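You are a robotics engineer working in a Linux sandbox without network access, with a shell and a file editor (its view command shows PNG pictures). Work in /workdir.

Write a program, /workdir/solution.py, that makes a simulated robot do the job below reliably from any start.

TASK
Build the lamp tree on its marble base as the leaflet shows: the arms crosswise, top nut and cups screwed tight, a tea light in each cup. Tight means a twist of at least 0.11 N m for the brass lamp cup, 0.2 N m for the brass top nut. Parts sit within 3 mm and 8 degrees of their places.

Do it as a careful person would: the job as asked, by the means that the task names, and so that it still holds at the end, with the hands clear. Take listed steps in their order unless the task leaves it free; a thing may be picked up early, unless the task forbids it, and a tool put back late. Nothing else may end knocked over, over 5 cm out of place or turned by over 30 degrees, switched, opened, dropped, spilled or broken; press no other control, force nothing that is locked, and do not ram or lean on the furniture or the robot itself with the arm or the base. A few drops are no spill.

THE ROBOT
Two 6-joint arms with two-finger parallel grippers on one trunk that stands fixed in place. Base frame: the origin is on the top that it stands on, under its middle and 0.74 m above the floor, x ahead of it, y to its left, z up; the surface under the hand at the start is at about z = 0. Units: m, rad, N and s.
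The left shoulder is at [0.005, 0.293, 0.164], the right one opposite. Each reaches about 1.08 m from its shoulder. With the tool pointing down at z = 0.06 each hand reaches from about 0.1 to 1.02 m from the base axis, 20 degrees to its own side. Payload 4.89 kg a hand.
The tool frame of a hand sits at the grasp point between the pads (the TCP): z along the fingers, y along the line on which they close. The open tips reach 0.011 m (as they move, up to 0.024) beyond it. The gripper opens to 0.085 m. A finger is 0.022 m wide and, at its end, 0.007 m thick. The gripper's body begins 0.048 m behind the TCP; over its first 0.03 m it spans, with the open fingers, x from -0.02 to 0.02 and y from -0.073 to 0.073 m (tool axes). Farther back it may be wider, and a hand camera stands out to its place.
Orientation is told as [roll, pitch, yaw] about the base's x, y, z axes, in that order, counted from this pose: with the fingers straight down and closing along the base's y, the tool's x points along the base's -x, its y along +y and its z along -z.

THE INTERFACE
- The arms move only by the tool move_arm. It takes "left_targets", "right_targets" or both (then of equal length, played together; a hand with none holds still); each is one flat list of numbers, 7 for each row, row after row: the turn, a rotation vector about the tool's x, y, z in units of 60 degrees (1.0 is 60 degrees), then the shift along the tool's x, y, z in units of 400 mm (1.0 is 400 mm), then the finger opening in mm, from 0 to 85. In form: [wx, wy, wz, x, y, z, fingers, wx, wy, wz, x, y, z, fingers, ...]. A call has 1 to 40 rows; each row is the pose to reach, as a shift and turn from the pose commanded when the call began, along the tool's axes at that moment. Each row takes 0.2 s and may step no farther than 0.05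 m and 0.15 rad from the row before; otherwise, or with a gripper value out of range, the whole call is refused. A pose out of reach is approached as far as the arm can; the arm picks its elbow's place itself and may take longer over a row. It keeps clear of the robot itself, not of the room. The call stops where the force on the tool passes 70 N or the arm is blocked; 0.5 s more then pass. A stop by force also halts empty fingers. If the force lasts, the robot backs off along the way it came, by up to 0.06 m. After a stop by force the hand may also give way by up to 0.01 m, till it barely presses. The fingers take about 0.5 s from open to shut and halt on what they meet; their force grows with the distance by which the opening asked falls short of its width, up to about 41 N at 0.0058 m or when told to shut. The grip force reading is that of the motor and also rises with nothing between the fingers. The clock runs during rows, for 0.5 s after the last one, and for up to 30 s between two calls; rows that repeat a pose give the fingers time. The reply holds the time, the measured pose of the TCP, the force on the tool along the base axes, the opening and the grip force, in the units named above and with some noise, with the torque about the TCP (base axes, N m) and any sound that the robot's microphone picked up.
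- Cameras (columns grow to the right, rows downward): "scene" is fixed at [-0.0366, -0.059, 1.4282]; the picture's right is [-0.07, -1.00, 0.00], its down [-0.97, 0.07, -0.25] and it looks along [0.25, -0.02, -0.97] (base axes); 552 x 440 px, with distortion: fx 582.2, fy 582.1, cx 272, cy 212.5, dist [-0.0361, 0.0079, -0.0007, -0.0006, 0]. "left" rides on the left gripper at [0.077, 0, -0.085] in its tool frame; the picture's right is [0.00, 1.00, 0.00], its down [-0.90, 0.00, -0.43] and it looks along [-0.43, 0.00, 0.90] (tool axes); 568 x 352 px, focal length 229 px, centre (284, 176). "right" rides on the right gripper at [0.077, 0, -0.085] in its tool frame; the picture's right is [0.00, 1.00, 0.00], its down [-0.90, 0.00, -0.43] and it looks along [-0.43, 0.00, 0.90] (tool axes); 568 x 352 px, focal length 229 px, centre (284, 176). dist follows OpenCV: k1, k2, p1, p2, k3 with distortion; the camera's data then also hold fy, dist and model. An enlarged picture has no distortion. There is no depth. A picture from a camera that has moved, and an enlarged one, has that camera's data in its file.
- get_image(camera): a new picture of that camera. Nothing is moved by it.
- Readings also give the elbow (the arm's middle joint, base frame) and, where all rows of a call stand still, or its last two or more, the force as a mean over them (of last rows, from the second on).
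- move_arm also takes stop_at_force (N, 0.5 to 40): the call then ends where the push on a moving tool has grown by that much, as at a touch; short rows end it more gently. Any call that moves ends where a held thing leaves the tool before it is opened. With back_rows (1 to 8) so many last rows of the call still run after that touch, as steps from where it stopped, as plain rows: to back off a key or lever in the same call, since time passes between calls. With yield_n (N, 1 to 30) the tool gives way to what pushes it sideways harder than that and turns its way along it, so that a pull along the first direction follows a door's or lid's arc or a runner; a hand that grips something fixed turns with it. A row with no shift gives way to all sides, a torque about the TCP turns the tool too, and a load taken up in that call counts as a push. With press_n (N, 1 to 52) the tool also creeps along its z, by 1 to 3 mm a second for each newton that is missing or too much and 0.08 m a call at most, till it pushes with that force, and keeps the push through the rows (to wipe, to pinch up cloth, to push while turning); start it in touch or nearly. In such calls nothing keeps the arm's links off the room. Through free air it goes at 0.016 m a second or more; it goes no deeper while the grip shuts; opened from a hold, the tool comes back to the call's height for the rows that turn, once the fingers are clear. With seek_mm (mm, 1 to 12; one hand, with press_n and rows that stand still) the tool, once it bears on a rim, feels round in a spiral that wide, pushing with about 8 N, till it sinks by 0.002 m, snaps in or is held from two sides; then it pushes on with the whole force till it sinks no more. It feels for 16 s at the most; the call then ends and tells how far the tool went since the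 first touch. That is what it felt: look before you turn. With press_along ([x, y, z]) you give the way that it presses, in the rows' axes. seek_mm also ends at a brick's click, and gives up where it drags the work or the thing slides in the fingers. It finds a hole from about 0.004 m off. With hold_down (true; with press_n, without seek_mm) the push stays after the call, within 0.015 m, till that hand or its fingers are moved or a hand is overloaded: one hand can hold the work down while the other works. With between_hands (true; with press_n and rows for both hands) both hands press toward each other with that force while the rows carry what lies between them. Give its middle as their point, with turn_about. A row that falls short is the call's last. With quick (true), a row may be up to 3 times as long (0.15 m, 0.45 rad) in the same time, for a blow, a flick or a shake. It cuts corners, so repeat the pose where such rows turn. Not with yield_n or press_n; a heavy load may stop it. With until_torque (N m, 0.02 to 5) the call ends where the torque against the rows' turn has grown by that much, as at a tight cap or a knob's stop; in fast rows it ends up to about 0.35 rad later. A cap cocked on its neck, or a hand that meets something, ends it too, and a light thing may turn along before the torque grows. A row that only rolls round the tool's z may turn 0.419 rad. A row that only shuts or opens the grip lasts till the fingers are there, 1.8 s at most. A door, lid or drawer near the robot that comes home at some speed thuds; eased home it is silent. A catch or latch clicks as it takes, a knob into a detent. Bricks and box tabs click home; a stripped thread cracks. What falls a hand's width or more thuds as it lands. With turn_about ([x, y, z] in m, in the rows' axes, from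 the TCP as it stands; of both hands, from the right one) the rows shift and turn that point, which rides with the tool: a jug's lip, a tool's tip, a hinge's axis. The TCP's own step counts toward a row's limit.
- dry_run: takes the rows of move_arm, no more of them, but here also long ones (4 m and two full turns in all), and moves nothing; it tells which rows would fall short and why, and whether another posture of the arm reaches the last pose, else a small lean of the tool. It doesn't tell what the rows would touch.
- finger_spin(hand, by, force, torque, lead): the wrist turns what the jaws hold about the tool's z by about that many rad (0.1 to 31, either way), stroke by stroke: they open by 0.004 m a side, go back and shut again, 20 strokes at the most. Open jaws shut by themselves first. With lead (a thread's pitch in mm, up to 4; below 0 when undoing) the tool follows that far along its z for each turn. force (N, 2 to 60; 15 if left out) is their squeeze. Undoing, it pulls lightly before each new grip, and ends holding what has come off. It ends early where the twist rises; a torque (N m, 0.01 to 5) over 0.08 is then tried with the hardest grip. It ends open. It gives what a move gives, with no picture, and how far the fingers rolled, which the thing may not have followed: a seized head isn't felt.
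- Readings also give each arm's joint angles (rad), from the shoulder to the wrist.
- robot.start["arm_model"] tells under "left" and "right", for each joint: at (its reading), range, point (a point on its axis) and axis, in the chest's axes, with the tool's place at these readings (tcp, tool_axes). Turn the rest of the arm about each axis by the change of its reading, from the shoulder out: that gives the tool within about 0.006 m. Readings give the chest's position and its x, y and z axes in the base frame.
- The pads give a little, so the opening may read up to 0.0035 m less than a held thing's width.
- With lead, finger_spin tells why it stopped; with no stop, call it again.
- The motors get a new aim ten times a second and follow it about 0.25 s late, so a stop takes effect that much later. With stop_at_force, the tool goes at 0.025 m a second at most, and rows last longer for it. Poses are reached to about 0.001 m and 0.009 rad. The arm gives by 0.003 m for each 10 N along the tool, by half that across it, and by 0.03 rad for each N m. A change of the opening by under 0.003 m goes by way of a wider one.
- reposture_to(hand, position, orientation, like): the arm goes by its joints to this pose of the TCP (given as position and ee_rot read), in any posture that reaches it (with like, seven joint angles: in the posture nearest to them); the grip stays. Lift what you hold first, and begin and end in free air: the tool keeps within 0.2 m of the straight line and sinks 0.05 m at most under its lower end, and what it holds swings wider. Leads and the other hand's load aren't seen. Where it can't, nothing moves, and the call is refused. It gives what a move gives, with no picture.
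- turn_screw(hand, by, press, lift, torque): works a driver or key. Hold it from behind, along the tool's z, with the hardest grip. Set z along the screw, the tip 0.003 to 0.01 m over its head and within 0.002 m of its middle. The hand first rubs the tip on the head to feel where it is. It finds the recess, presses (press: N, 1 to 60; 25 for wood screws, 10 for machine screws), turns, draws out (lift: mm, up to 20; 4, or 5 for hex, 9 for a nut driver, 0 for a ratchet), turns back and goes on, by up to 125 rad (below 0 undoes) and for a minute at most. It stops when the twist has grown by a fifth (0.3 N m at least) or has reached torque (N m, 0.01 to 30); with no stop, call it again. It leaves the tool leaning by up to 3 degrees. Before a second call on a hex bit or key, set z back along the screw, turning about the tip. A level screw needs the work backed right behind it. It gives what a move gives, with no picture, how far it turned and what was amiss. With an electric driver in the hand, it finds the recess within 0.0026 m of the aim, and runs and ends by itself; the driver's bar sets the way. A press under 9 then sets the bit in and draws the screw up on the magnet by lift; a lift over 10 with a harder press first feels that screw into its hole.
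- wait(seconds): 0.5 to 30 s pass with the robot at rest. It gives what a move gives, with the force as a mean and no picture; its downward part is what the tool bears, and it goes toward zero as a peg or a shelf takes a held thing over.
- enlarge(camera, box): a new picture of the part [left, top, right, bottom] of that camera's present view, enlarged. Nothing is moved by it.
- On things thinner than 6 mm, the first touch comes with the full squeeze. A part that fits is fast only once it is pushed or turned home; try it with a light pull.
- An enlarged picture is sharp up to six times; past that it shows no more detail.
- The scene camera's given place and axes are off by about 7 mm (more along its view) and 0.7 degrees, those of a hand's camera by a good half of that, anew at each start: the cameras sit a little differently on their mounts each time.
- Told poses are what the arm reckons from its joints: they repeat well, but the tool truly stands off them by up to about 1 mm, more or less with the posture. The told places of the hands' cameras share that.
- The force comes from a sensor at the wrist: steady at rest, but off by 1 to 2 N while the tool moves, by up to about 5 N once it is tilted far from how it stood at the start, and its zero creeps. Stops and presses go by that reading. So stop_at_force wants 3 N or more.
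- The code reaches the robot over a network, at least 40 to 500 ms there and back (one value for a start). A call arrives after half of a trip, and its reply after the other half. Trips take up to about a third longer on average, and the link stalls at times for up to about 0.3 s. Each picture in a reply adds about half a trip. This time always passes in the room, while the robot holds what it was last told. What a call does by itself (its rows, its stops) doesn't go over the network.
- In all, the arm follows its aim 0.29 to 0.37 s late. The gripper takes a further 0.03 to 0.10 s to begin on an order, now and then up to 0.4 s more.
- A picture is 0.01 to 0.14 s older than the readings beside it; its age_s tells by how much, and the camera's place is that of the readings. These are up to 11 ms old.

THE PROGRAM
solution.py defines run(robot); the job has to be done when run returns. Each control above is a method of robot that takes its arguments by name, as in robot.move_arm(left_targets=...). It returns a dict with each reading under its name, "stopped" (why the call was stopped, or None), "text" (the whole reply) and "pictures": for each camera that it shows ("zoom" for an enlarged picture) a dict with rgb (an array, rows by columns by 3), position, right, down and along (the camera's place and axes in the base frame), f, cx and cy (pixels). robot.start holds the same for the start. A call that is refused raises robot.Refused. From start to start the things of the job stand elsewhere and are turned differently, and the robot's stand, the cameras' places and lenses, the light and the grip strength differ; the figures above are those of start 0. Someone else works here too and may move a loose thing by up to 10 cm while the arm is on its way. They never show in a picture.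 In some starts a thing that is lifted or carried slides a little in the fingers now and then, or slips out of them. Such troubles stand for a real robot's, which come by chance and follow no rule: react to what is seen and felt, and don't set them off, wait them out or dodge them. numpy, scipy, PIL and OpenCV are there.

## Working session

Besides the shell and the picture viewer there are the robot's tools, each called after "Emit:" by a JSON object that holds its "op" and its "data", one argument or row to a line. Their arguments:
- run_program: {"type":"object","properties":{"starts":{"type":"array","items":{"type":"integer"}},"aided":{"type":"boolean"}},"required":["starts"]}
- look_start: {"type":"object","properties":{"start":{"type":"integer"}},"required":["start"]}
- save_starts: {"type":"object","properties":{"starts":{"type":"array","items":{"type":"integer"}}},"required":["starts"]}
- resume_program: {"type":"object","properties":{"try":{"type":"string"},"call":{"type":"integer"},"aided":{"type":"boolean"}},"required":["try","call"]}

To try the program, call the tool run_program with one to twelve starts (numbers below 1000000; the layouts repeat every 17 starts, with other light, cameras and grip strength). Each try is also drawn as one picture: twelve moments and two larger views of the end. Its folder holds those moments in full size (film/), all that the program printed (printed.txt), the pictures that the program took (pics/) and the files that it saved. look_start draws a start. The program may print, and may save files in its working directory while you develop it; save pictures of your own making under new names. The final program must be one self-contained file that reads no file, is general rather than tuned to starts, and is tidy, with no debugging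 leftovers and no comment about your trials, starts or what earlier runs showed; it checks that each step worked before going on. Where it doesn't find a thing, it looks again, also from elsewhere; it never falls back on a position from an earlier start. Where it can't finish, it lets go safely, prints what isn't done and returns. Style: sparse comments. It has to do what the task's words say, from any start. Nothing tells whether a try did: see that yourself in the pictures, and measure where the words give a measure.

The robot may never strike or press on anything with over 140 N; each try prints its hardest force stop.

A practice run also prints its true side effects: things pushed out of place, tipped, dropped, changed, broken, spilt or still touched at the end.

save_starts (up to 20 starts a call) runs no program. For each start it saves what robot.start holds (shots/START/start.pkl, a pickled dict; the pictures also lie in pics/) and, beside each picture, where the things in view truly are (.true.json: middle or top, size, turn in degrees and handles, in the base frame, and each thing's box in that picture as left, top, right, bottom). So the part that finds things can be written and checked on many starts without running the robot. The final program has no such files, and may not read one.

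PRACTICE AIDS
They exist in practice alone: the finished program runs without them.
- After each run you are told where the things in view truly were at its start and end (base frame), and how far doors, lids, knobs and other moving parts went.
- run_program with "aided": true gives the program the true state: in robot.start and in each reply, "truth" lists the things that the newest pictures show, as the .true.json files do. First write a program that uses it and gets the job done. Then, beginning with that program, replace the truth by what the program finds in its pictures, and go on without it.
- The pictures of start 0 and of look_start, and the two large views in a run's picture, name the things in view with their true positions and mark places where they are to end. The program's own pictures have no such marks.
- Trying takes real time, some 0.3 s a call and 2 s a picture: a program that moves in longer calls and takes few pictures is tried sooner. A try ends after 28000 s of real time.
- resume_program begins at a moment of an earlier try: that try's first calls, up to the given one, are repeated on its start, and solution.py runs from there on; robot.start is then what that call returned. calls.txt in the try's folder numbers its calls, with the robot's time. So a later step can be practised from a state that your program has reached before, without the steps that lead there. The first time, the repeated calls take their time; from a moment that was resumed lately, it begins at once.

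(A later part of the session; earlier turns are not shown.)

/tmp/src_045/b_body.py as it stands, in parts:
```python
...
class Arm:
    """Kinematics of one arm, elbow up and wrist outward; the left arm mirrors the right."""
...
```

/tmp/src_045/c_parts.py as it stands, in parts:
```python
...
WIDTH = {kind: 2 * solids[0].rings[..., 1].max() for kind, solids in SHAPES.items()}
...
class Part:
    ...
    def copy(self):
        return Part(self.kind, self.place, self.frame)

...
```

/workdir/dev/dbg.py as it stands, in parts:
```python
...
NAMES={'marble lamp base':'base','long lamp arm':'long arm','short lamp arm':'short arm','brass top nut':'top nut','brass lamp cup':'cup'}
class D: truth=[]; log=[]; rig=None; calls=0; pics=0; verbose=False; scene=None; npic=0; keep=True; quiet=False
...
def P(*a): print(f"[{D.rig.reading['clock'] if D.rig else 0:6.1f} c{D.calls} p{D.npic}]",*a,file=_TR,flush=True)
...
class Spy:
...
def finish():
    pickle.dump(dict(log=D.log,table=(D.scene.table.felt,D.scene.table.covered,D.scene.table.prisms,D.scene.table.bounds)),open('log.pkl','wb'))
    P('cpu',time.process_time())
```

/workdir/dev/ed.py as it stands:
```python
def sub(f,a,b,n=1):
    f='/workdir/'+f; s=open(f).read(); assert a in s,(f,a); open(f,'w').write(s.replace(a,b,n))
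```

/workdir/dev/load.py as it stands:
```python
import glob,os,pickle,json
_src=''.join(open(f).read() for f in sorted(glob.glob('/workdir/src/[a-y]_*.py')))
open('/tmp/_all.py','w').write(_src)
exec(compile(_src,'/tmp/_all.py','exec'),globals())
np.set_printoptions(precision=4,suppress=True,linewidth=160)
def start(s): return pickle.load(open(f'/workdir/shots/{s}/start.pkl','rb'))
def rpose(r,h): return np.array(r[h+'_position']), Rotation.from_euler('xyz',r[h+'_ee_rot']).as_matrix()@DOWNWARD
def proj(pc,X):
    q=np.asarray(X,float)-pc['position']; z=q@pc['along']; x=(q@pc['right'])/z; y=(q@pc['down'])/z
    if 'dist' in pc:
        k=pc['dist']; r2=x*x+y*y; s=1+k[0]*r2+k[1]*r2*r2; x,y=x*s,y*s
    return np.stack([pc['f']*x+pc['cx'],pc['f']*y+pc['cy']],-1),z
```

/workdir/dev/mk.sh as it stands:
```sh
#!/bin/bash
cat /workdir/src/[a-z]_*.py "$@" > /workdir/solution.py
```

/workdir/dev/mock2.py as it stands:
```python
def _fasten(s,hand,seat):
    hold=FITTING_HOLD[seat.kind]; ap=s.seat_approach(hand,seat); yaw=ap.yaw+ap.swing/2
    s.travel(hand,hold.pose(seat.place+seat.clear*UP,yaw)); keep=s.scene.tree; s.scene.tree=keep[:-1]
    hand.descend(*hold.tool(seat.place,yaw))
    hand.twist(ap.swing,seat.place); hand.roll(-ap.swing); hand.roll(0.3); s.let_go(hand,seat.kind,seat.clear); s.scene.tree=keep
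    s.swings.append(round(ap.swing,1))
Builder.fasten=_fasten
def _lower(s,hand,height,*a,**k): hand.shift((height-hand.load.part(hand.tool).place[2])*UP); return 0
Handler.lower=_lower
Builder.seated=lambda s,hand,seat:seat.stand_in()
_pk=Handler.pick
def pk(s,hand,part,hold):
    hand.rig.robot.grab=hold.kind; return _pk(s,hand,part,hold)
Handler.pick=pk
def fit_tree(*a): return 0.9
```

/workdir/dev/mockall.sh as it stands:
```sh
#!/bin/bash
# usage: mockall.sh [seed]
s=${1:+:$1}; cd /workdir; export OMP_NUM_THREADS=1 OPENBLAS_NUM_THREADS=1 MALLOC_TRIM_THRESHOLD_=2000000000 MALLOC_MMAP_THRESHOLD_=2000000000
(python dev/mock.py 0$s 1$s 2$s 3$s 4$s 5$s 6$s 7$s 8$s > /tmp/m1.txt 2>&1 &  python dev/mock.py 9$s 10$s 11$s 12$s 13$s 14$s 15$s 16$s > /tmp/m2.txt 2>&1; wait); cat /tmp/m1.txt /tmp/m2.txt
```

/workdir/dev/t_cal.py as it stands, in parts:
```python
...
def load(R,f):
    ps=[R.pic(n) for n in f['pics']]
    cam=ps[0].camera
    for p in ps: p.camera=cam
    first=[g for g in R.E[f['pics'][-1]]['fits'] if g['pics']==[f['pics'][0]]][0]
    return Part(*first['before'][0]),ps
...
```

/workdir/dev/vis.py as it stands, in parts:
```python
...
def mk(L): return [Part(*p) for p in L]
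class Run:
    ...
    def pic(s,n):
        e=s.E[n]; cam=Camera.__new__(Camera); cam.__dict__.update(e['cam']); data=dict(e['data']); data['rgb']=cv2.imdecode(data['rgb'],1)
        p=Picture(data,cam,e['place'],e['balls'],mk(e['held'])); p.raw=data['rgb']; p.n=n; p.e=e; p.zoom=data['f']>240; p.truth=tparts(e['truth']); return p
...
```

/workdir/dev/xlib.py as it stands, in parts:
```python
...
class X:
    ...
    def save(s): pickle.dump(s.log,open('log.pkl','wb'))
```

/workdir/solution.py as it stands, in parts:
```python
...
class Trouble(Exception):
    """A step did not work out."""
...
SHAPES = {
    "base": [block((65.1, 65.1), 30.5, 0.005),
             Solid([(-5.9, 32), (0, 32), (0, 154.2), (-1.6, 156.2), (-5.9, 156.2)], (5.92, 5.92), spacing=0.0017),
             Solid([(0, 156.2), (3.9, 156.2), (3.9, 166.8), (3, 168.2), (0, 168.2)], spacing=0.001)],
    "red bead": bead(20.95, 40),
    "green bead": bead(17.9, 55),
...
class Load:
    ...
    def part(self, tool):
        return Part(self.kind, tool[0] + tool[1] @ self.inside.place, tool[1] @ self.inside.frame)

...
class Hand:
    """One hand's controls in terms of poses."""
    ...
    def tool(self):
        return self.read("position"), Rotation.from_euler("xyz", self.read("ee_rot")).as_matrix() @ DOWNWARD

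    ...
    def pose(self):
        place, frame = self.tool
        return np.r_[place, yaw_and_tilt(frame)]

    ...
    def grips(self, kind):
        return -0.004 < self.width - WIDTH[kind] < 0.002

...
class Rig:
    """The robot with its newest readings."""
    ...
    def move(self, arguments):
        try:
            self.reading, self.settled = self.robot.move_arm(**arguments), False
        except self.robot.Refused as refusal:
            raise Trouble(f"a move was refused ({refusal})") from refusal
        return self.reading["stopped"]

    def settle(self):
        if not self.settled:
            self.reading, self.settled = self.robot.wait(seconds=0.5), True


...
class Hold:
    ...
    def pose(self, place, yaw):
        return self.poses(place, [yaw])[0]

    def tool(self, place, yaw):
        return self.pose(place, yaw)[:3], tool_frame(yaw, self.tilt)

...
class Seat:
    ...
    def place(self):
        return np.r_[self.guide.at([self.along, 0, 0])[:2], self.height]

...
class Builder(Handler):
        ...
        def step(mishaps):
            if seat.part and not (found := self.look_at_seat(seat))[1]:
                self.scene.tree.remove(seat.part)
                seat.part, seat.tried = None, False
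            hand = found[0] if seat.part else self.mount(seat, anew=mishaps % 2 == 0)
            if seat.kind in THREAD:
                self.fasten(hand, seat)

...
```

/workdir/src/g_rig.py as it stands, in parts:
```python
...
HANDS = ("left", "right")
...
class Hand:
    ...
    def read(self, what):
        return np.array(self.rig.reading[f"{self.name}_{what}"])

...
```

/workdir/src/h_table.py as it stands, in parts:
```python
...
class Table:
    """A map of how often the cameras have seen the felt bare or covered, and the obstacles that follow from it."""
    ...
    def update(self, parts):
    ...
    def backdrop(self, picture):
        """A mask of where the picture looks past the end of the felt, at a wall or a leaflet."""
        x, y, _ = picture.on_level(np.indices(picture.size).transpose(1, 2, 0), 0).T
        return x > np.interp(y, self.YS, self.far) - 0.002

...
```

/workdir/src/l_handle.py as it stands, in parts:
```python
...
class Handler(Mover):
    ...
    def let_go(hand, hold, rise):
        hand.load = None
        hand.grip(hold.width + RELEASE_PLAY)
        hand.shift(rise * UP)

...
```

```bash
cd /workdir && cat src/m_build.py src/z_run.py; cat dev/mock.py
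```

```text
# ---------------------------------------------------------------- the job

LOOSE, SNUG = 0.09, 0.12  # N m


class Builder(Handler):
    def __init__(self, robot):
        super().__init__(robot)
        self.done = []

    def around(self, seat, tree=None):
        """What the hand has to keep clear of at a seat: all but the part and the one it rests on."""
        beneath = seat.place - 0.004 * UP
        return [part for part in (tree or self.scene.tree) + self.scene.loose
                if part is not seat.part and (part.kind == "base" or gap_to_prisms(beneath, np.array(part.prisms())) > 0)]

    def seat_approach(self, hand, seat, tree=None):
        """The best yaw for fitting a part; for a thread also how far the hand can swing round it."""
        hold, parts = FITTING_HOLD[seat.kind], self.around(seat, tree)
        rooms = self.room_above(hand, hold, seat.place, seat.yaws, RELEASE_PLAY, parts, seat.clear)
        for steps in (18, 15, 12, 10, 8, 6, 4, 2) if seat.kind in THREAD else (0,):
            swing = 2 * steps * (ALL_YAWS[1] - ALL_YAWS[0])
            approach = self.best_yaw(hand, seat.yaws, ndimage.minimum_filter1d(rooms, 2 * steps + 1, mode="wrap"), swing)
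            if approach.room > 0.007:
                break
        return approach

    def fitters(self, seat):
        """The hands that get at the seat, with their approaches."""
        self.find_tree()
        approaches = {hand: self.seat_approach(hand, seat) for hand in self.hands}
        approaches = {hand: approach for hand, approach in approaches.items() if approach.room > TIGHT}
        if not approaches:
            raise Trouble(f"no hand can reach the place of the {seat.kind}")
        return approaches

    def fetch(self, seat):
        """Picks up a part for the seat with a hand that can fit it there; returns that hand."""
        scene, hold = self.scene, FITTING_HOLD[seat.kind]

        def best_choice(rise):
            choices = []
            for (hand, at_seat), part in product(fitters.items(), scene.lying(seat.kind)):
                room = self.pick_approach(hand, part, hold, [rise]).room
                merit = room + at_seat.room + 0.001 * at_seat.swing - 0.003 * np.linalg.norm(hand.pose[:3] - part.place)
                if room > TIGHT:
                    choices.append((merit, hand, part))
            return max(choices, key=lambda choice: choice[0])[1:] if choices else None

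        for _ in range(8):
            if not self.search(lambda: scene.lying(seat.kind), scene.last_seen.get(seat.kind)):
                raise Trouble(f"no {seat.kind} was found")
            fitters = self.fitters(seat)
            choice = best_choice(CRUISE)
            if choice is None and self.bring_nearer(scene.lying(seat.kind), list(fitters)):
                continue
            choice = choice or best_choice(HOVER)
            if choice is None:
                for part in scene.lying(seat.kind):
                    scene.forget(part)
                raise Trouble(f"no hand can get at the {seat.kind}")
            if self.pick(*choice, hold):
                return choice[0]
        raise Trouble(f"the {seat.kind} could not be picked up")

    def top_view(self, hand, yaw, tilt):
        """A pose over the tree from which the camera sees the marble slab."""
        base = self.scene.tree[0]
        offsets = sorted(product((0, 0.05, -0.05, 0.1, -0.1, 0.15, -0.15), repeat=2), key=np.linalg.norm)
        steps = np.linspace(-SLAB_HALF, SLAB_HALF, 5)
        outline = [[x, y, SLAB_TOP] for x, y in product(steps, repeat=2) if max(abs(x), abs(y)) > 0.05]
        for lean, swing in product((tilt, -0.3), (0, 0.5, -0.5, 1, -1, 1.7, -1.7, 2.5, -2.5)):
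            poses = np.array([[*base.place[:2] + offset, CRUISE + 0.01, yaw + swing, lean] for offset in offsets])
            pose = self.viewpoint(hand, poses, base.at(outline), self.scene.tree[1:])
            if pose is not None:
                return pose
        raise Trouble("the marble base can't be seen")

    def side_views(self, hand, seat, yaw):
        """Up to two poses beside the one for fitting, from which the camera sees the guide's top past the load."""
        offsets = sorted(product((0.02, 0.04, 0, -0.02, -0.04, 0.06), (0.04, 0.025, 0.055, 0.07, 0), (0.03, 0.06, 0.1)),
                         key=lambda offset: abs(offset[1] - 0.04) + offset[2] + 0.4 * abs(offset[0] - 0.02))
        points = seat.ring(0.024 if seat.guide.kind == "cup" else 0.012)
        covers, views = [part for part in self.scene.tree if part is not seat.guide], []
        for swing, side in product((0, 0.4, -0.4, 0.9, -0.9), (MIRROR, 1)):
            places = seat.entry + (side * np.array(offsets)) @ about_z(yaw + swing).T
            poses = np.array([FITTING_HOLD[seat.kind].pose(place, yaw + swing) for place in places])
            pose = self.viewpoint(hand, poses, points, covers)
            if pose is not None and all(np.linalg.norm(hand.view(pose).eye - hand.view(view).eye) > 0.035 for view in views):
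                views.append(pose)
            if len(views) == 2:
                break
        return views

    def come_over_tree(self, hand, seat):
        """Sees from above where the tree stands now; returns the approach, or None if this hand can't get to the seat."""
        scene = self.scene
        for _ in range(5):
            approach, expected = self.fitters(seat).get(hand), seat.place
            if approach is None:
                return None
            self.travel(hand, self.top_view(hand, approach.yaw, FITTING_HOLD[seat.kind].tilt))
            picture = scene.look(hand)
            if not scene.tree_lost and np.linalg.norm(seat.place - expected) < 0.005:
                fit_tree(scene.tree, picture, 0.007)
                return approach
        raise Trouble("the tree can't be made out")

    def aim(self, hand, seat):
        """Measures the seat's guide from two sides; returns the approach, or None if this hand can't get there."""
        scene, guide = self.scene, seat.guide
        for _ in range(3):
            approach, zooms = self.come_over_tree(hand, seat), []
            if approach is None:
                return None
            for pose in self.side_views(hand, seat, approach.yaw):
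                self.travel(hand, pose)
                zooms.append(hand.picture(seat.ring(0.034)))
            if not zooms:
                return None
            level, covers = guide.place[2], [part for part in scene.tree if part is not guide]
            doubt = [0.004, 0.004, 0.001 * (len(zooms) > 1), 0, 0, 0.03 if guide.kind in BAR_REACH else 0.003]
            support = fit([guide], zooms, doubt, covers, pivot=seat.entry)
            guide.place[2] = level
            if support > 0.45:
                return approach._replace(yaw=nearest_angle(seat.yaws, approach.yaw))
            scene.tree_lost = True
        raise Trouble(f"the place of the {seat.kind} was not found")

    def put(self, hand, seat):
        """Brings the load onto its seat and lets go of it; returns False if it has to be taken anew for that."""
        approach, load = self.aim(hand, seat), hand.load
        if approach is None:
            return False
        self.travel(hand, load.hold.pose(seat.entry + 0.028 * UP, approach.yaw))
        if not self.inspect(hand):
            return False
        place, frame = load.tool_for(seat.entry + 0.004 * UP, approach.yaw)
        way = place - np.outer(np.linspace(0, seat.depth + 0.004, 8), UP)
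        space = self.space(hand, hand_balls(WIDTH[seat.kind] + RELEASE_PLAY), self.around(seat))
        if space.slack_at(way, np.tile(frame, (len(way), 1, 1))).min() < 0:
            return False
        seat.tried, depth = True, seat.depth - seat.standing_out
        hand.descend(place, frame)
        if self.lower(hand, seat.height + seat.standing_out, depth) > min(0.005, 0.6 * depth):
            raise Trouble(f"the {seat.kind} jammed on its way down")
        if seat.kind in THREAD:
            hand.twist(approach.swing / 2, seat.place, THREAD[seat.kind].pitch, until_torque=SNUG)
        self.let_go(hand, load.hold, seat.clear)
        return True

    def seated(self, hand, seat):
        """The part as the camera shows it on its seat, or None."""
        part = seat.stand_in()
        part.place[2] += seat.standing_out / 2
        zoom = hand.picture(part.surroundings(0.012))
        play = 0.004 if seat.part else 0.002
        doubt = [play, play, 0.004 + seat.standing_out / 2, 0, 0, 0.05 * (seat.kind in BAR_REACH)]
        support = fit([part], [zoom], doubt, [other for other in self.scene.tree if other is not seat.part])
        return part if support > 0.5 and filling(zoom, part, zoom.hidden()) > 0.45 else None

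    def look_at_seat(self, seat):
        """Looks from two heights whether the part is on its seat; returns a hand that then hovers there, and the part."""
        fitters = self.fitters(seat)
        hand = max(fitters, key=lambda hand: fitters[hand].swing - np.linalg.norm(hand.pose[:3] - seat.place))
        hand.grip(WIDTH[seat.kind] + RELEASE_PLAY)
        approach = self.come_over_tree(hand, seat)
        if approach is None:
            raise Trouble(f"the place of the {seat.kind} is out of reach")
        pose = FITTING_HOLD[seat.kind].pose(seat.place + seat.clear * UP, approach.yaw)
        for view in (self.raised(hand, pose, pose[2] + 0.04), pose):
            self.travel(hand, view)
            part = self.seated(hand, seat)
            if part:
                break
        return hand, part

    def mount(self, seat, anew):
        """Gets a part onto its seat; returns the hand that then hovers there. With anew, a load is first set down."""
        for hand in self.hands:
            seat.tried &= not hand.load
            if hand.load and (anew or hand.load.hold is not FITTING_HOLD[seat.kind]):
                self.set_down(hand, self.hands)
        hand, part = next((hand for hand in self.hands if hand.load), None), None
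        if hand is None and seat.tried:
            hand, part = self.look_at_seat(seat)
            seat.tried = part is not None
        for _ in range(4):
            if part:
                break
            if hand is None or not hand.load:
                self.rescue()
                hand = self.fetch(seat)
            if not self.put(hand, seat):
                self.set_down(hand, list(self.fitters(seat)))
            elif (part := self.seated(hand, seat)) is None:
                break
        if part is None:
            raise Trouble(f"the {seat.kind} is not in its place")
        part.place[2] = seat.height
        seat.part = part
        self.scene.tree.append(part)
        return hand

    @staticmethod
    def tighten(hand, seat, end, felt):
        """Turns on in small steps with the hardest grip, adding each twist to felt.

        Returns the twist reached once that is ample or the fingers keep slipping round the part, else None.
        """
        thread, unloaded = THREAD[seat.kind], hand.torque()
        short, long = round(0.6 / thread.step), round(2 / thread.step)
        hand.grip(0.0)
        while hand.rolled + thread.step < end:
            if hand.twist(thread.step, seat.place):
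                raise Trouble(f"the hand was stopped at the {seat.kind}")
            felt.append(hand.read("ft_torque")[2] - unloaded)
            if felt[-1] > thread.ample and hand.torque() - unloaded > thread.ample:
                return thread.ample
            if len(felt) > short + long and np.median(felt[-long:]) > LOOSE:
                return np.percentile(felt[-long:], 92)
            if len(felt) > short and max(felt[-short:]) < LOOSE:
                felt.clear()
                break
        return None

    def fasten(self, hand, seat):
        """Turns the part down its thread, stroke by stroke, until it is tight."""
        thread, hold = THREAD[seat.kind], FITTING_HOLD[seat.kind]
        approach = self.seat_approach(hand, seat)
        yaw = approach.yaw + approach.swing / 2
        self.travel(hand, hold.pose(seat.place + seat.clear * UP, yaw))
        hand.descend(*hold.tool(seat.place, yaw))
        first, left = hand.rolled, 2 * np.pi * thread.length / thread.pitch

        def wind_back():
            hand.grip(hold.width + RELEASE_PLAY)
            hand.roll(first - hand.rolled)
            hand.align(*hold.tool(seat.place, yaw))

        snug, felt, twist = False, [], None
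        while left > -25:
            if snug or felt:
                snug, twist = False, self.tighten(hand, seat, first + approach.swing, felt)
                if twist:
                    break
            else:
                hand.grip(hold.width - 0.0035)
                if not hand.grips(hold) or hand.read("grasp_force") < 5:
                    raise Trouble(f"the {seat.kind} is not between the fingers")
                snug = hand.twist(approach.swing, seat.place, thread.pitch, until_torque=SNUG) or left < 0
            left -= max(hand.rolled - first, 0.2)
            wind_back()
        if not twist or twist < 0.8 * thread.needed:
            raise Trouble(f"the {seat.kind} does not get tight")
        # Where the grip is weak, brisk strokes that slip over the part's facets add twist.
        for _ in range(int(np.ceil(np.interp(twist / thread.needed, [0.9, 1.4], [18, 0]) / approach.swing))):
            wind_back()
            hand.grip(0.0)
            hand.roll(approach.swing, step=0.28)
        self.let_go(hand, hold, seat.clear)
        part = self.seated(hand, seat)
        if part is None or part.place[2] > seat.height + 0.003:
            raise Trouble(f"the {seat.kind} is tight but not down on its seat")

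    def get_clear(self):
        """After a mishap: lifts the hands straight out of where they are."""
        self.scene.upset = True
        for hand in sorted(self.hands, key=lambda hand: hand.pose[2]):
            if hand.load and not hand.grips(hand.load.hold):
                self.scene.last_seen[hand.load.kind] = hand.load.part(hand.tool).place * [1, 1, 0]
                hand.load = None
            if not hand.load and hand.asked < min(hand.width + 0.002, WIDE_OPEN):
                hand.grip(min(hand.width + RELEASE_PLAY, WIDE_OPEN))
            self.lift_out(hand)

    def persist(self, step, tries=7):
        """Does a step, going at it again after each mishap; the step is told how many there were."""
        for mishaps in range(tries):
            try:
                if mishaps:
                    self.get_clear()
                return step(mishaps)
            except Trouble as trouble:
                if mishaps == tries - 1:
                    raise
                print(f"{trouble}; trying again")

    def install(self, seat):
        def step(mishaps):
            if seat.part and not (found := self.look_at_seat(seat))[1]:
                self.scene.tree.remove(seat.part)
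                seat.part, seat.tried = None, False
            hand = found[0] if seat.part else self.mount(seat, anew=mishaps % 2 == 0)
            if seat.kind in THREAD:
                self.fasten(hand, seat)

        self.persist(step)
        self.done.append(seat.kind)
        return seat.part

    def best_quarter(self):
        """Which way the long arm should point so that the hands get at both arms and all four studs."""
        merits = []
        for quarter in (0, 1):
            tree, approaches = list(self.scene.tree), []
            for seat in planned_seats(tree[0], quarter)[1:9]:
                approaches.append([self.seat_approach(hand, seat, tree) for hand in self.hands])
                tree.append(seat.stand_in())
            rooms = [max(min(approach.room, 0.006) for approach in pair) for pair in approaches]
            swings = [max(approach.swing * (approach.room > TIGHT) for approach in pair) for pair in approaches[4:]]
            merits.append((min(rooms), min(swings), sum(swings)))
        return int(merits[1] > merits[0])

    def build(self):
        scene = self.scene
        self.persist(lambda mishaps: self.survey(), tries=3)
        for kind in POST_LEVELS:
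            if kind == "long arm":
                scene.quarter = self.best_quarter()
            self.install(on_post(kind, scene.tree[0], scene.quarter))
        arms = [part for part in scene.tree if part.kind in BAR_REACH]
        cups = [self.install(on_stud(arm, side)) for arm, side in product(arms, (-1, 1))]
        for cup in cups:
            self.install(in_cup(cup))

    def withdraw(self):
        """Sets down what is still held and takes both hands up to rest."""
        self.get_clear()
        for hand in sorted(self.hands, key=lambda hand: hand.load is None):
            if hand.load:
                self.set_down(hand)
            self.rest(hand)


def run(robot):
    builder = Builder(robot)
    try:
        builder.build()
        print("The lamp tree is finished.")
    except Trouble as trouble:
        lacking = [f"{count} x {kind}" for kind, count in (Counter(COUNT) - Counter(builder.done)).items()]
        print(f"Giving up: {trouble}. Not done: {', '.join(lacking)}.")
    try:
        builder.persist(lambda mishaps: builder.withdraw(), tries=3)
    except Trouble as trouble:
        print(f"The hands are not clear: {trouble}.")
exec(open('/workdir/dev/vis.py').read())
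import sys,traceback,io,contextlib
SRC={**{i:f'017_start{i}' for i in range(8)},**{i:f'020_start{i}' for i in (8,9,10,11,13,14,15,16)},12:'013_start12'}
def world(n):
    f=f'/tmp/world{n}.pkl'
    if not os.path.exists(f):
        r=Run(SRC[n]); e=max([e for e in r.E.values() if len(e['tree'])==1],key=lambda e:(len(e['loose']),-e['n']))
        tree,loose=e['tree'],list(e['loose'])
        if len(loose)<13:
            T=[t for k in r.E.values() for t in tparts(k['truth']) if t.place[2]<0.003 and t.kind!='base']
            for t in T:
                if all(np.linalg.norm(t.place-l[1])>0.02 for l in loose) and [l[0] for l in loose].count(t.kind)<COUNT[t.kind]: loose.append((t.kind,t.place,t.frame))
        pickle.dump((tree,loose,r.table),open(f,'wb'))
    return pickle.load(open(f,'rb'))
class Fake:
    class Refused(Exception): pass
    def __init__(s,n): s.start=start(n); s.r={k:v for k,v in s.start.items() if k!='pictures'}; s.r['stopped']=None; s.calls=0; s.worst=(1,''); s.m=None; s.tag=''; s.asked={}
    def put(s,h,p,R):
        q=s.m.rig.hands[h].arm.solve(p,R)
        if np.isnan(q[0]): s.note(-1,'unreachable'); return False
        s.r[h+'_position']=p.tolist(); s.r[h+'_ee_rot']=Rotation.from_matrix(R@DOWNWARD.T).as_euler('xyz').tolist(); s.r[h+'_joint angles']=np.insert(q,2,0).tolist(); return True
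    def note(s,v,w=''):
        if v<s.worst[0]: s.worst=(round(float(v),4),w+' '+'>'.join(f.name for f in traceback.extract_stack() if f.filename.endswith('_all.py'))[-60:]+' '+s.tag)
    def move_arm(s,**k):
        h='left' if 'left_targets' in k else 'right'; rows=np.reshape(k[h+'_targets'],(-1,7)); hand=s.m.rig.hands[h]; p,R=rpose(s.r,h); s.r=dict(s.r); s.calls+=1
        assert len(rows)<=40
        d=np.diff(np.vstack([np.zeros(7),rows]),axis=0); assert np.linalg.norm(d[:,3:6],axis=1).max()*.4<0.05
        s.r['clock']+=0.2*len(rows)+0.8; poses=[]
        for r in rows:
            P,Q=p+R@r[3:6]*.4,R@turn(r[:3]*np.pi/3)
            if not s.put(h,P,Q): break
            poses.append(np.r_[P,yaw_and_tilt(Q)])
        w=rows[-1,6]/1000; near=[x for x in s.m.scene.loose+s.m.scene.tree[1:] if np.linalg.norm((x.place-P)[:2])<(0.06 if x.kind in BAR_REACH else 0.03)]
        near.sort(key=lambda x:np.linalg.norm(x.at([0,0,HEIGHT[x.kind]/2])-P)); was=s.asked.get(h,1); s.asked[h]=w
        if w<0.001: w=WIDTH[s.grab] if was>=0.001 else s.r[h+'_grip_width']
        s.r[h+'_grip_width']=w
        if poses:
            parts=s.m.scene.tree+[x for x in s.m.scene.loose if all(np.linalg.norm((x.place-q[:3])[:2])>(0.06 if x.kind in BAR_REACH else 0.03) for q in (P,p))]
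            s.note(s.m.space(hand,hand_balls(w),parts,hand.other.balls()).slack(np.array(poses)).min())
        return s.r
    def wait(s,seconds): s.calls+=1; s.r['clock']+=seconds+.5; return s.r
class Dummy: held=[]
Hand.picture=lambda s,points=None:Dummy()
def fit(*a,**k): return 0.9
def _look(s,hand,for_loose=True): s.tree_lost=False; return Dummy()
Scene.look=_look; Scene.refine=lambda s,h,p:True
Handler.lower=lambda s,hand,height,*a,**k:hand.shift((height-hand.load.part(hand.tool).place[2])*UP)
exec(open('/workdir/dev/mock2.py').read())
def make(n,shift=None):
    f=Fake(n); m=Builder(f); f.m=m; tree,loose,tb=world(n); sc=m.scene
    sc.tree,sc.loose,sc.tree_lost=mk(tree),mk(loose),False
    sc.table.felt,sc.table.covered,sc.table.prisms,sc.table.bounds=tb
    if shift is not None:
        rg=np.random.default_rng(shift)
        for p in [sc.tree[0]]+[sc.loose[i] for i in rg.permutation(len(sc.loose))[:3]]:
            o=np.array(sc.table.prisms+[q for x in sc.tree+sc.loose if x is not p for q in x.prisms()]+[prism((0,0),radius=.1,high=1),prism((0,.293),radius=.08,high=1),prism((0,-.293),radius=.08,high=1)])
            for _ in range(200):
                a=rg.uniform(0,6.28); c=Part(p.kind,p.place+rg.uniform(.04,.1)*np.array([np.cos(a),np.sin(a),0]),p.frame@about_z(rg.uniform(-.3,.3)))
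                pts=c.surroundings(0).reshape(-1,3)*[1,1,0]+0.005*UP
                if gap_to_prisms(pts,o).min()>0.025 and pts[:,0].min()>0.06: p.place,p.frame=c.place,c.frame; break
    m.choose_rests()
    for h in m.hands: f.put(h.name,m.rests[h][:3],tool_frame(*m.rests[h][3:]))
    m.rig.reading=f.r; m.survey=lambda:None
    return m,f
def one(n,shift=None,verbose=False):
    m,f=make(n,shift); t=time.process_time(); relays=[]
    bn=m.bring_nearer
    m.swings=[]
    def b(parts,*a): r=bn(parts,*a); relays.append(parts[0].kind[:5]+('' if r else '!')); return r
    m.bring_nearer=b; ins=m.install
    def i(seat): f.tag=seat.kind; return ins(seat)
    m.install=i
    if not verbose:
        m.persist=lambda step,tries=0:step(0)
    try:
        with contextlib.redirect_stdout(io.StringIO()): m.build(); m.withdraw()
        res='ok'
    except Exception as e: res=f'FAIL {f.tag}: {e}'; one.tb=traceback.format_exc()
    print(n,shift,np.round(m.scene.tree[0].place[:2],2),res,f'cpu{time.process_time()-t:.0f} calls{f.calls} t{f.r["clock"]:.0f}',f.worst[0] if 'tea light' in f.worst[1] and f.worst[0]>0 else f.worst,*relays,*m.swings,list(map(len,[m.dead_ends])),flush=True); return m,f
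if __name__=='__main__':
    for a in sys.argv[1:]:
        a=a.split(':'); one(int(a[0]),int(a[1]) if len(a)>1 else None)
        if os.environ.get('TB'): print(getattr(one,'tb','')[:2500])
```

```bash
cd /workdir && cat dev/ed.py; cat dev/vis.py | head -60; python - <<'E'
import sys; sys.path.insert(0,'dev')
from ed import sub
sub('dev/mock2.py','s.let_go(hand,seat.kind,seat.clear)','s.let_go(hand,hold,seat.clear)')
sub('dev/mock2.py','hand.rig.robot.grab=hold.kind','hand.rig.robot.grab=hold')
sub('dev/mock.py','w=WIDTH[s.grab]','w=s.grab.width')
E
nproc; awk 'length>125{print FILENAME": "FNR": "length}' src/*.py; time dev/mockall.sh
```

```text
def sub(f,a,b,n=1):
    f='/workdir/'+f; s=open(f).read(); assert a in s,(f,a); open(f,'w').write(s.replace(a,b,n))
exec(open('/workdir/dev/load.py').read()); exec(open('/workdir/dev/sheet.py').read())
import time,copy
NAMES={'marble lamp base':'base','long lamp arm':'long arm','short lamp arm':'short arm','brass top nut':'top nut','brass lamp cup':'cup'}
def tparts(T):
    out=[]
    for t in T:
        k=NAMES.get(t['name'],t['name'])
        if k in SHAPES:
            p=Part(k,[*t['centre'][:2],t['foot_top_z'][0]],about_z(np.radians(t['yaw']))); p.tilt=t['tilt']; out.append(p)
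    return out
def mk(L): return [Part(*p) for p in L]
class Run:
    def __init__(s,name):
        s.name=name; d=pickle.load(open(glob.glob(f'/workdir/runs/{name}/log.pkl')[0],'rb')); s.E={e['n']:e for e in d['log']}; s.table=d['table']
    def pic(s,n):
        e=s.E[n]; cam=Camera.__new__(Camera); cam.__dict__.update(e['cam']); data=dict(e['data']); data['rgb']=cv2.imdecode(data['rgb'],1)
        p=Picture(data,cam,e['place'],e['balls'],mk(e['held'])); p.raw=data['rgb']; p.n=n; p.e=e; p.zoom=data['f']>240; p.truth=tparts(e['truth']); return p
    def fits(s,kind=None):
        return [f for e in s.E.values() for f in e['fits'] if kind in (None,f['before'][0][0])]
def overlay(p,parts,covers=(),k=2,crop=None):
    im=cv2.resize(np.ascontiguousarray(getattr(p,'raw',p.rgb.astype(np.uint8))),None,fx=k,fy=k,interpolation=cv2.INTER_CUBIC)
    E=Edges(p,parts,covers)
    if len(E.points):
        uv=(E.layout()[1]+0.5)*k-0.5
        for u in uv: cv2.circle(im,tuple(np.round(u*16).astype(int)),10,(0,255,255),-1,cv2.LINE_AA,4)
        if crop:
            lo=np.maximum(uv.min(0)-crop,0).astype(int); hi=(uv.max(0)+crop).astype(int); im=im[lo[1]:hi[1],lo[0]:hi[0]]
    return im
PAL=np.array([[60,110,70],[255,255,255],[220,180,0],[200,140,90],[255,0,0],[0,255,0],[0,120,255],[0,0,0]],np.uint8)
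def cropat(p,part,im,m=0.012):
    uv=p.project(part.surroundings(m).reshape(-1,3)); k=im.shape[0]/p.rgb.shape[0]
    lo=np.maximum(uv.min(0)*k,0).astype(int); hi=(uv.max(0)*k).astype(int); return im[lo[1]:hi[1],lo[0]:hi[0]]
def near(p,part): return min([t for t in p.truth if t.kind==part.kind],key=lambda t:np.linalg.norm(t.place-part.place),default=None)
2
0 None [0.24 0.04] ok cpu30 calls401 t698 0.0005 cup cup tea l 4.7 3.9 1.6 2.1 2.1 [0]
1 None [ 0.3  -0.02] ok cpu41 calls423 t737 0.0005 cup cup cup tea l tea l 4.7 4.7 2.6 2.1 2.1 [0]
2 None [0.32 0.1 ] ok cpu73 calls436 t759 0.0005 top n cup cup tea l tea l tea l 4.7 4.7 2.6 2.1 2.1 [0]
3 None [ 0.37 -0.01] ok cpu35 calls394 t684 0.0005 tea l cup tea l 4.7 4.7 3.1 2.1 2.1 [0]
4 None [ 0.18 -0.04] ok cpu41 calls415 t726 0.0005 cup tea l tea l tea l 4.7 0.5 4.7 2.1 2.1 [0]
5 None [0.28 0.03] ok cpu28 calls353 t627 0.0005 tea l 4.7 3.9 2.6 2.1 2.1 [0]
6 None [0.35 0.05] ok cpu42 calls383 t674 0.0005 cup tea l 4.7 4.7 3.9 2.1 2.1 [0]
7 None [ 0.26 -0.06] ok cpu46 calls423 t747 0.0005 tea l cup cup cup tea l 4.7 4.7 2.6 2.1 2.1 [0]
8 None [ 0.28 -0.02] ok cpu34 calls386 t665 0.0005 top n tea l tea l 4.7 4.7 2.1 2.1 2.1 [0]
9 None [ 0.22 -0.02] ok cpu34 calls369 t654 0.0005 cup tea l 4.7 2.6 3.9 2.1 2.1 [0]
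10 None [0.24 0.01] ok cpu40 calls407 t723 0.0005 short cup tea l tea l 4.7 2.6 4.7 2.1 2.1 [0]
11 None [0.25 0.01] ok cpu45 calls430 t754 0.0005 tea l top n cup cup tea l 4.7 3.1 3.9 2.1 2.1 [0]
12 None [ 0.29 -0.29] ok cpu52 calls495 t856 0.0005 cup cup cup tea l tea l cup tea l 4.7 2.6 4.7 2.1 2.1 [0]
13 None [0.27 0.03] ok cpu29 calls370 t656 0.0005 tea l tea l 4.7 4.7 3.9 2.1 2.1 [0]
14 None [ 0.32 -0.06] ok cpu32 calls388 t679 0.0005 cup cup tea l 4.7 3.9 3.1 2.1 2.1 [0]
15 None [0.26 0.09] ok cpu36 calls414 t726 0.0005 cup cup cup tea l 4.7 3.9 4.7 2.1 2.1 [0]
16 None [ 0.41 -0.03] ok cpu48 calls407 t713 0.0005 cup tea l tea l tea l 4.7 4.7 2.1 2.1 2.1 [0]
real	6m17.695s
user	11m26.457s
sys	0m0.535s
```

```bash
cd /workdir && cat dev/sheet.py; cat > /tmp/bd.py <<'E'
exec(open('/workdir/dev/vis.py').read())
r=Run('045_start80')
ns=sorted(r.E); print(ns[-20:])
st=start(80) if os.path.exists('/workdir/shots/80') else start(12)
arms=[Arm(n,st) for n in HANDS]
T=Table(arms); T.felt,T.covered=r.table[:2]
e=r.E[170]; T.update(mk(e['tree'])+mk(e['loose']))
print(T.bounds,len(T.prisms))
ims=[]
for n in (170,171,172,173):
    if n not in r.E: continue
    p=r.pic(n); b=T.backdrop(p); print(n,b.shape,p.rgb.shape,b.mean(),p.zoom)
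    im=p.raw.copy(); im[b]=(im[b]*0.6+np.array([100,0,0])).astype(np.uint8); ims.append(im)
from PIL import Image
Image.fromarray(np.vstack([np.hstack(ims[:2]),np.hstack(ims[2:4])])).save('/tmp/bd.png')
E
python /tmp/bd.py; grep -n "p16[89]\|p17[0-9]" runs/045_start80/trace.txt | cut -c1-220 | head -40
```

```text
import pickle,sys,cv2,numpy as np
def sheet(ims,cols,scale,out,labels=None):
    ims=[cv2.resize(i,None,fx=scale,fy=scale,interpolation=cv2.INTER_AREA if scale<1 else cv2.INTER_LINEAR) for i in ims]
    h=max(i.shape[0] for i in ims); w=max(i.shape[1] for i in ims); rows=-(-len(ims)//cols)
    M=np.zeros((rows*h,cols*w,3),np.uint8)
    for k,i in enumerate(ims):
        M[k//cols*h:k//cols*h+i.shape[0],k%cols*w:k%cols*w+i.shape[1]]=i
        if labels: cv2.putText(M,labels[k],(k%cols*w+3,k//cols*h+12),0,0.4,(255,255,0),1)
    cv2.imwrite(out,M[...,::-1])
def log(s,run='010'): return pickle.load(open(f'/workdir/runs/{run}_start{s}/log.pkl','rb'))
[153, 154, 155, 156, 157, 158, 159, 160, 161, 162, 163, 164, 165, 166, 167, 168, 169, 170, 171, 172]
(np.float64(-0.8400000000000056), np.float64(0.914999999999957), np.float64(0.75)) 35
170 (352, 568) (352, 568, 3) 0.32847511203585145 False
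171 (352, 568) (352, 568, 3) 0.0 True
172 (352, 568) (352, 568, 3) 0.42579125320102434 True
704:[2386.8 c1400 p169]     any way tea light pic 169 0.11 at [-0.0363 -0.1093  0.009 ] lean 180 no truth 2.0s
705:[2395.1 c1404 p171]     any way tea light pic 171 0.06 at [0.3335 0.1438 0.0089] lean 180 no truth 2.1s
706:[2395.1 c1405 p172]     any way tea light pic 172 0.61 at [0.7362 0.0697 0.019 ] lean 90 no truth 1.9s
707:[2395.1 c1405 p172] search  [ 0.2951 -0.2846  0.    ]
708:[2395.1 c1405 p172] bring_nearer ['tea light@[0.7355 0.0607 0.019 ]'] ['left', 'right']
709:[2395.1 c1405 p172]   -> bring_nearer False
710:[2395.1 c1405 p172] TROUBLE no hand can get at the tea light ['step', 'mount', 'fetch'] [('left', array([0.3299, 0.4802, 0.55  , 0.004 , 0.    ]), 0.0101), ('right', array([ 0.4404, -0.3492,  0.3802,  0.002 , -0.3   
711:[2403.8 c1408 p173] bring_nearer ['tea light@[0.7355 0.0607 0.019 ]'] ['left', 'right']
712:[2403.8 c1408 p173]   -> bring_nearer False
713:[2403.8 c1408 p173] search  [ 0.4212 -0.3997  0.    ]
714:[2403.8 c1408 p173] search  [ 0.2951 -0.2846  0.    ]
715:[2403.8 c1408 p173] bring_nearer ['tea light@[0.7355 0.0607 0.019 ]'] ['left', 'right']
716:[2403.8 c1408 p173]   -> bring_nearer False
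717:[2403.8 c1408 p173] TROUBLE no hand can get at the tea light ['step', 'mount', 'fetch'] [('left', array([0.3299, 0.4802, 0.5499, 0.004 , 0.    ]), 0.0188), ('right', array([ 0.4404, -0.3493,  0.3802,  0.002 , -0.3   
718:[2407.7 c1411 p174] bring_nearer ['tea light@[0.7355 0.0607 0.019 ]'] ['left', 'right']
719:[2407.7 c1411 p174]   -> bring_nearer False
720:[2407.7 c1411 p174] search  [ 0.4212 -0.3997  0.    ]
721:[2407.7 c1411 p174] search  [ 0.2951 -0.2846  0.    ]
722:[2407.7 c1411 p174] bring_nearer ['tea light@[0.7355 0.0607 0.019 ]'] ['left', 'right']
723:[2407.7 c1411 p174]   -> bring_nearer False
724:[2407.7 c1411 p174] TROUBLE no hand can get at the tea light ['step', 'mount', 'fetch'] [('left', array([0.33  , 0.4802, 0.5499, 0.004 , 0.    ]), 0.028), ('right', array([ 0.4404, -0.3493,  0.3802,  0.002 , -0.3   ]
725:[2411.5 c1414 p175] bring_nearer ['tea light@[0.7355 0.0607 0.019 ]'] ['left', 'right']
726:[2411.5 c1414 p175]   -> bring_nearer False
727:[2411.5 c1414 p175] search  [ 0.4212 -0.3997  0.    ]
728:[2411.5 c1414 p175] search  [ 0.2951 -0.2846  0.    ]
729:[2411.5 c1414 p175] bring_nearer ['tea light@[0.7355 0.0607 0.019 ]'] ['left', 'right']
730:[2411.5 c1414 p175]   -> bring_nearer False
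731:[2411.5 c1414 p175] TROUBLE no hand can get at the tea light ['step', 'mount', 'fetch'] [('left', array([0.33  , 0.4802, 0.5499, 0.004 , 0.    ]), 0.0367), ('right', array([ 0.4404, -0.3493,  0.3802,  0.002 , -0.3   
732:[2415.3 c1417 p176] bring_nearer ['tea light@[0.7355 0.0607 0.019 ]'] ['left', 'right']
733:[2415.3 c1417 p176]   -> bring_nearer False
734:[2415.3 c1417 p176] search  [ 0.4212 -0.3997  0.    ]
735:[2415.3 c1417 p176] search  [ 0.2951 -0.2846  0.    ]
736:[2415.3 c1417 p176] bring_nearer ['tea light@[0.7355 0.0607 0.019 ]'] ['left', 'right']
737:[2415.3 c1417 p176]   -> bring_nearer False
738:[2415.3 c1417 p176] TROUBLE no hand can get at the tea light ['step', 'mount', 'fetch'] [('left', array([0.33  , 0.4802, 0.5499, 0.004 , 0.    ]), 0.0459), ('right', array([ 0.4404, -0.3493,  0.3802,  0.002 , -0.3   
739:[2419.1 c1420 p177] bring_nearer ['tea light@[0.7355 0.0607 0.019 ]'] ['left', 'right']
740:[2419.1 c1420 p177]   -> bring_nearer False
741:[2419.1 c1420 p177] search  [ 0.4212 -0.3997  0.    ]
742:[2419.1 c1420 p177] search  [ 0.2951 -0.2846  0.    ]
743:[2419.1 c1420 p177] bring_nearer ['tea light@[0.7355 0.0607 0.019 ]'] ['left', 'right']Traceback (most recent call last):
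  File "/tmp/bd.py", line 15, in <module>
    Image.fromarray(np.vstack([np.hstack(ims[:2]),np.hstack(ims[2:4])])).save('/tmp/bd.png')
                    ~~~~~~~~~^^^^^^^^^^^^^^^^^^^^^^^^^^^^^^^^^^^^^^^^^^
    return _nx.concatenate(arrs, 0, dtype=dtype, casting=casting)
           ~~~~~~~~~~~~~~~^^^^^^^^^^^^^^^^^^^^^^^^^^^^^^^^^^^^^^^
ValueError: all the input array dimensions except for the concatenation axis must match exactly, but along dimension 1, the array at index 0 has size 1136 and the array at index 1 has size 568
```

```bash
cd /workdir && sed -i 's/for n in (170,171,172,173)/for n in (167,170,171,172)/' /tmp/bd.py && python /tmp/bd.py
```

```text
[153, 154, 155, 156, 157, 158, 159, 160, 161, 162, 163, 164, 165, 166, 167, 168, 169, 170, 171, 172]
(np.float64(-0.8400000000000056), np.float64(0.914999999999957), np.float64(0.75)) 35
167 (352, 568) (352, 568, 3) 0.02795894686299616 True
170 (352, 568) (352, 568, 3) 0.32847511203585145 False
171 (352, 568) (352, 568, 3) 0.0 True
172 (352, 568) (352, 568, 3) 0.42579125320102434 True
```

View /tmp/bd.png

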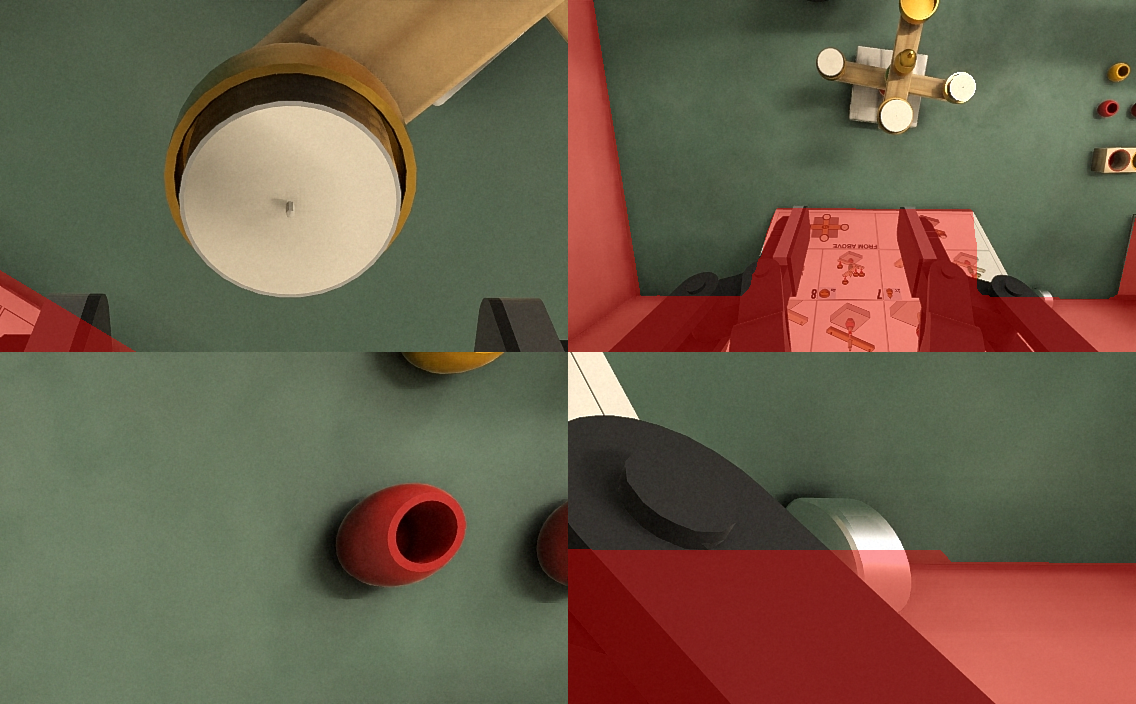

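```bash
cd /workdir && cat > dev/r4.py <<'E'
# drop lab
_rng=np.random.default_rng(int(time.time()*1000)%100000); D.drops=0; D.dropped=Counter()
def _fasten(s,hand,seat): seat.part.place[2]=seat.height+seat.standing_out-0.0004
Builder.fasten=_fasten
_send=Hand.send
ODDS={'tea light':0.3,'cup':0.08,'top nut':0.2,'red bead':0.12,'green bead':0.12,'long arm':0.05,'short arm':0.05}
def send(s,steps,**o):
    if s.load and not o and len(steps)>=5 and s.pose[2]>0.1 and np.linalg.norm(steps[-1][1])>0.12 and D.dropped[s.load.kind]<(4 if s.load.kind=='tea light' else 1) and _rng.random()<ODDS[s.load.kind]:
        k=int(_rng.integers(1,len(steps)-2)); D.dropped[s.load.kind]+=1
        rows=[[*np.divide(a,np.pi/3),*np.divide(b,.4),1000*(s.width+0.006 if k<=i<k+2 else s.asked)] for i,(a,b) in enumerate(steps)]
        P('DROP',s.load.kind,'at',s.tool[0]+s.tool[1]@steps[k][1],'base',D.scene.tree[0].place)
        stopped=s.rig.move({s.name+'_targets':np.ravel(rows).tolist()}); s.rig.settle()
        if not s.grips(s.load.hold): raise Trouble(f"the {s.load.kind} slipped out of the fingers")
        return stopped
    return _send(s,steps,**o)
Hand.send=send
class Abort(Exception): pass
def dump_truth(tag):
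    r=D.rig.robot.get_image(camera='scene')
    for t in r.get('truth',[]):
        k=NAMES.get(t['name'],t['name'])
        if k in SHAPES and all(p.kind!=k or np.linalg.norm(p.middle-t['centre'])>0.012 for p in D.scene.tree+D.scene.loose) and k!='base': P('   T',tag,t['name'],t['centre'],'tilt',t.get('tilt'),'yaw',t.get('yaw'))
_ps=Builder.persist; D.troubles=0
def ps(s,step,tries=7):
    def st(m):
        if m: dump_truth('after')
        try: return step(m)
        except Trouble as t:
            P('TROUBLE',t,[f.name for f in traceback.extract_tb(t.__traceback__)][1:],[(h.name,h.pose,h.width) for h in s.hands]); D.troubles+=1
            if D.troubles>22: raise Abort()
            raise
    return _ps(s,st,min(tries,5))
Builder.persist=ps
_mv=Rig.move
def mv(s,a):
    if s.reading['clock']>3000: raise Abort()
    return _mv(s,a)
Rig.move=mv
_run=run
def run(robot):
    try: _run(Spy(robot))
    except Exception: P(traceback.format_exc()); print(traceback.format_exc()[-300:])
    print('clock',D.rig.reading['clock'],dict(D.dropped))
    finish()
E
dev/mk.sh dev/dbg.py dev/r4.py; python -c "
import os; os.chdir('/tmp'); import importlib.util as u; s=u.spec_from_file_location('s','/workdir/solution.py'); m=u.module_from_spec(s); s.loader.exec_module(m); print('ok')"
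```

```text
ok
```

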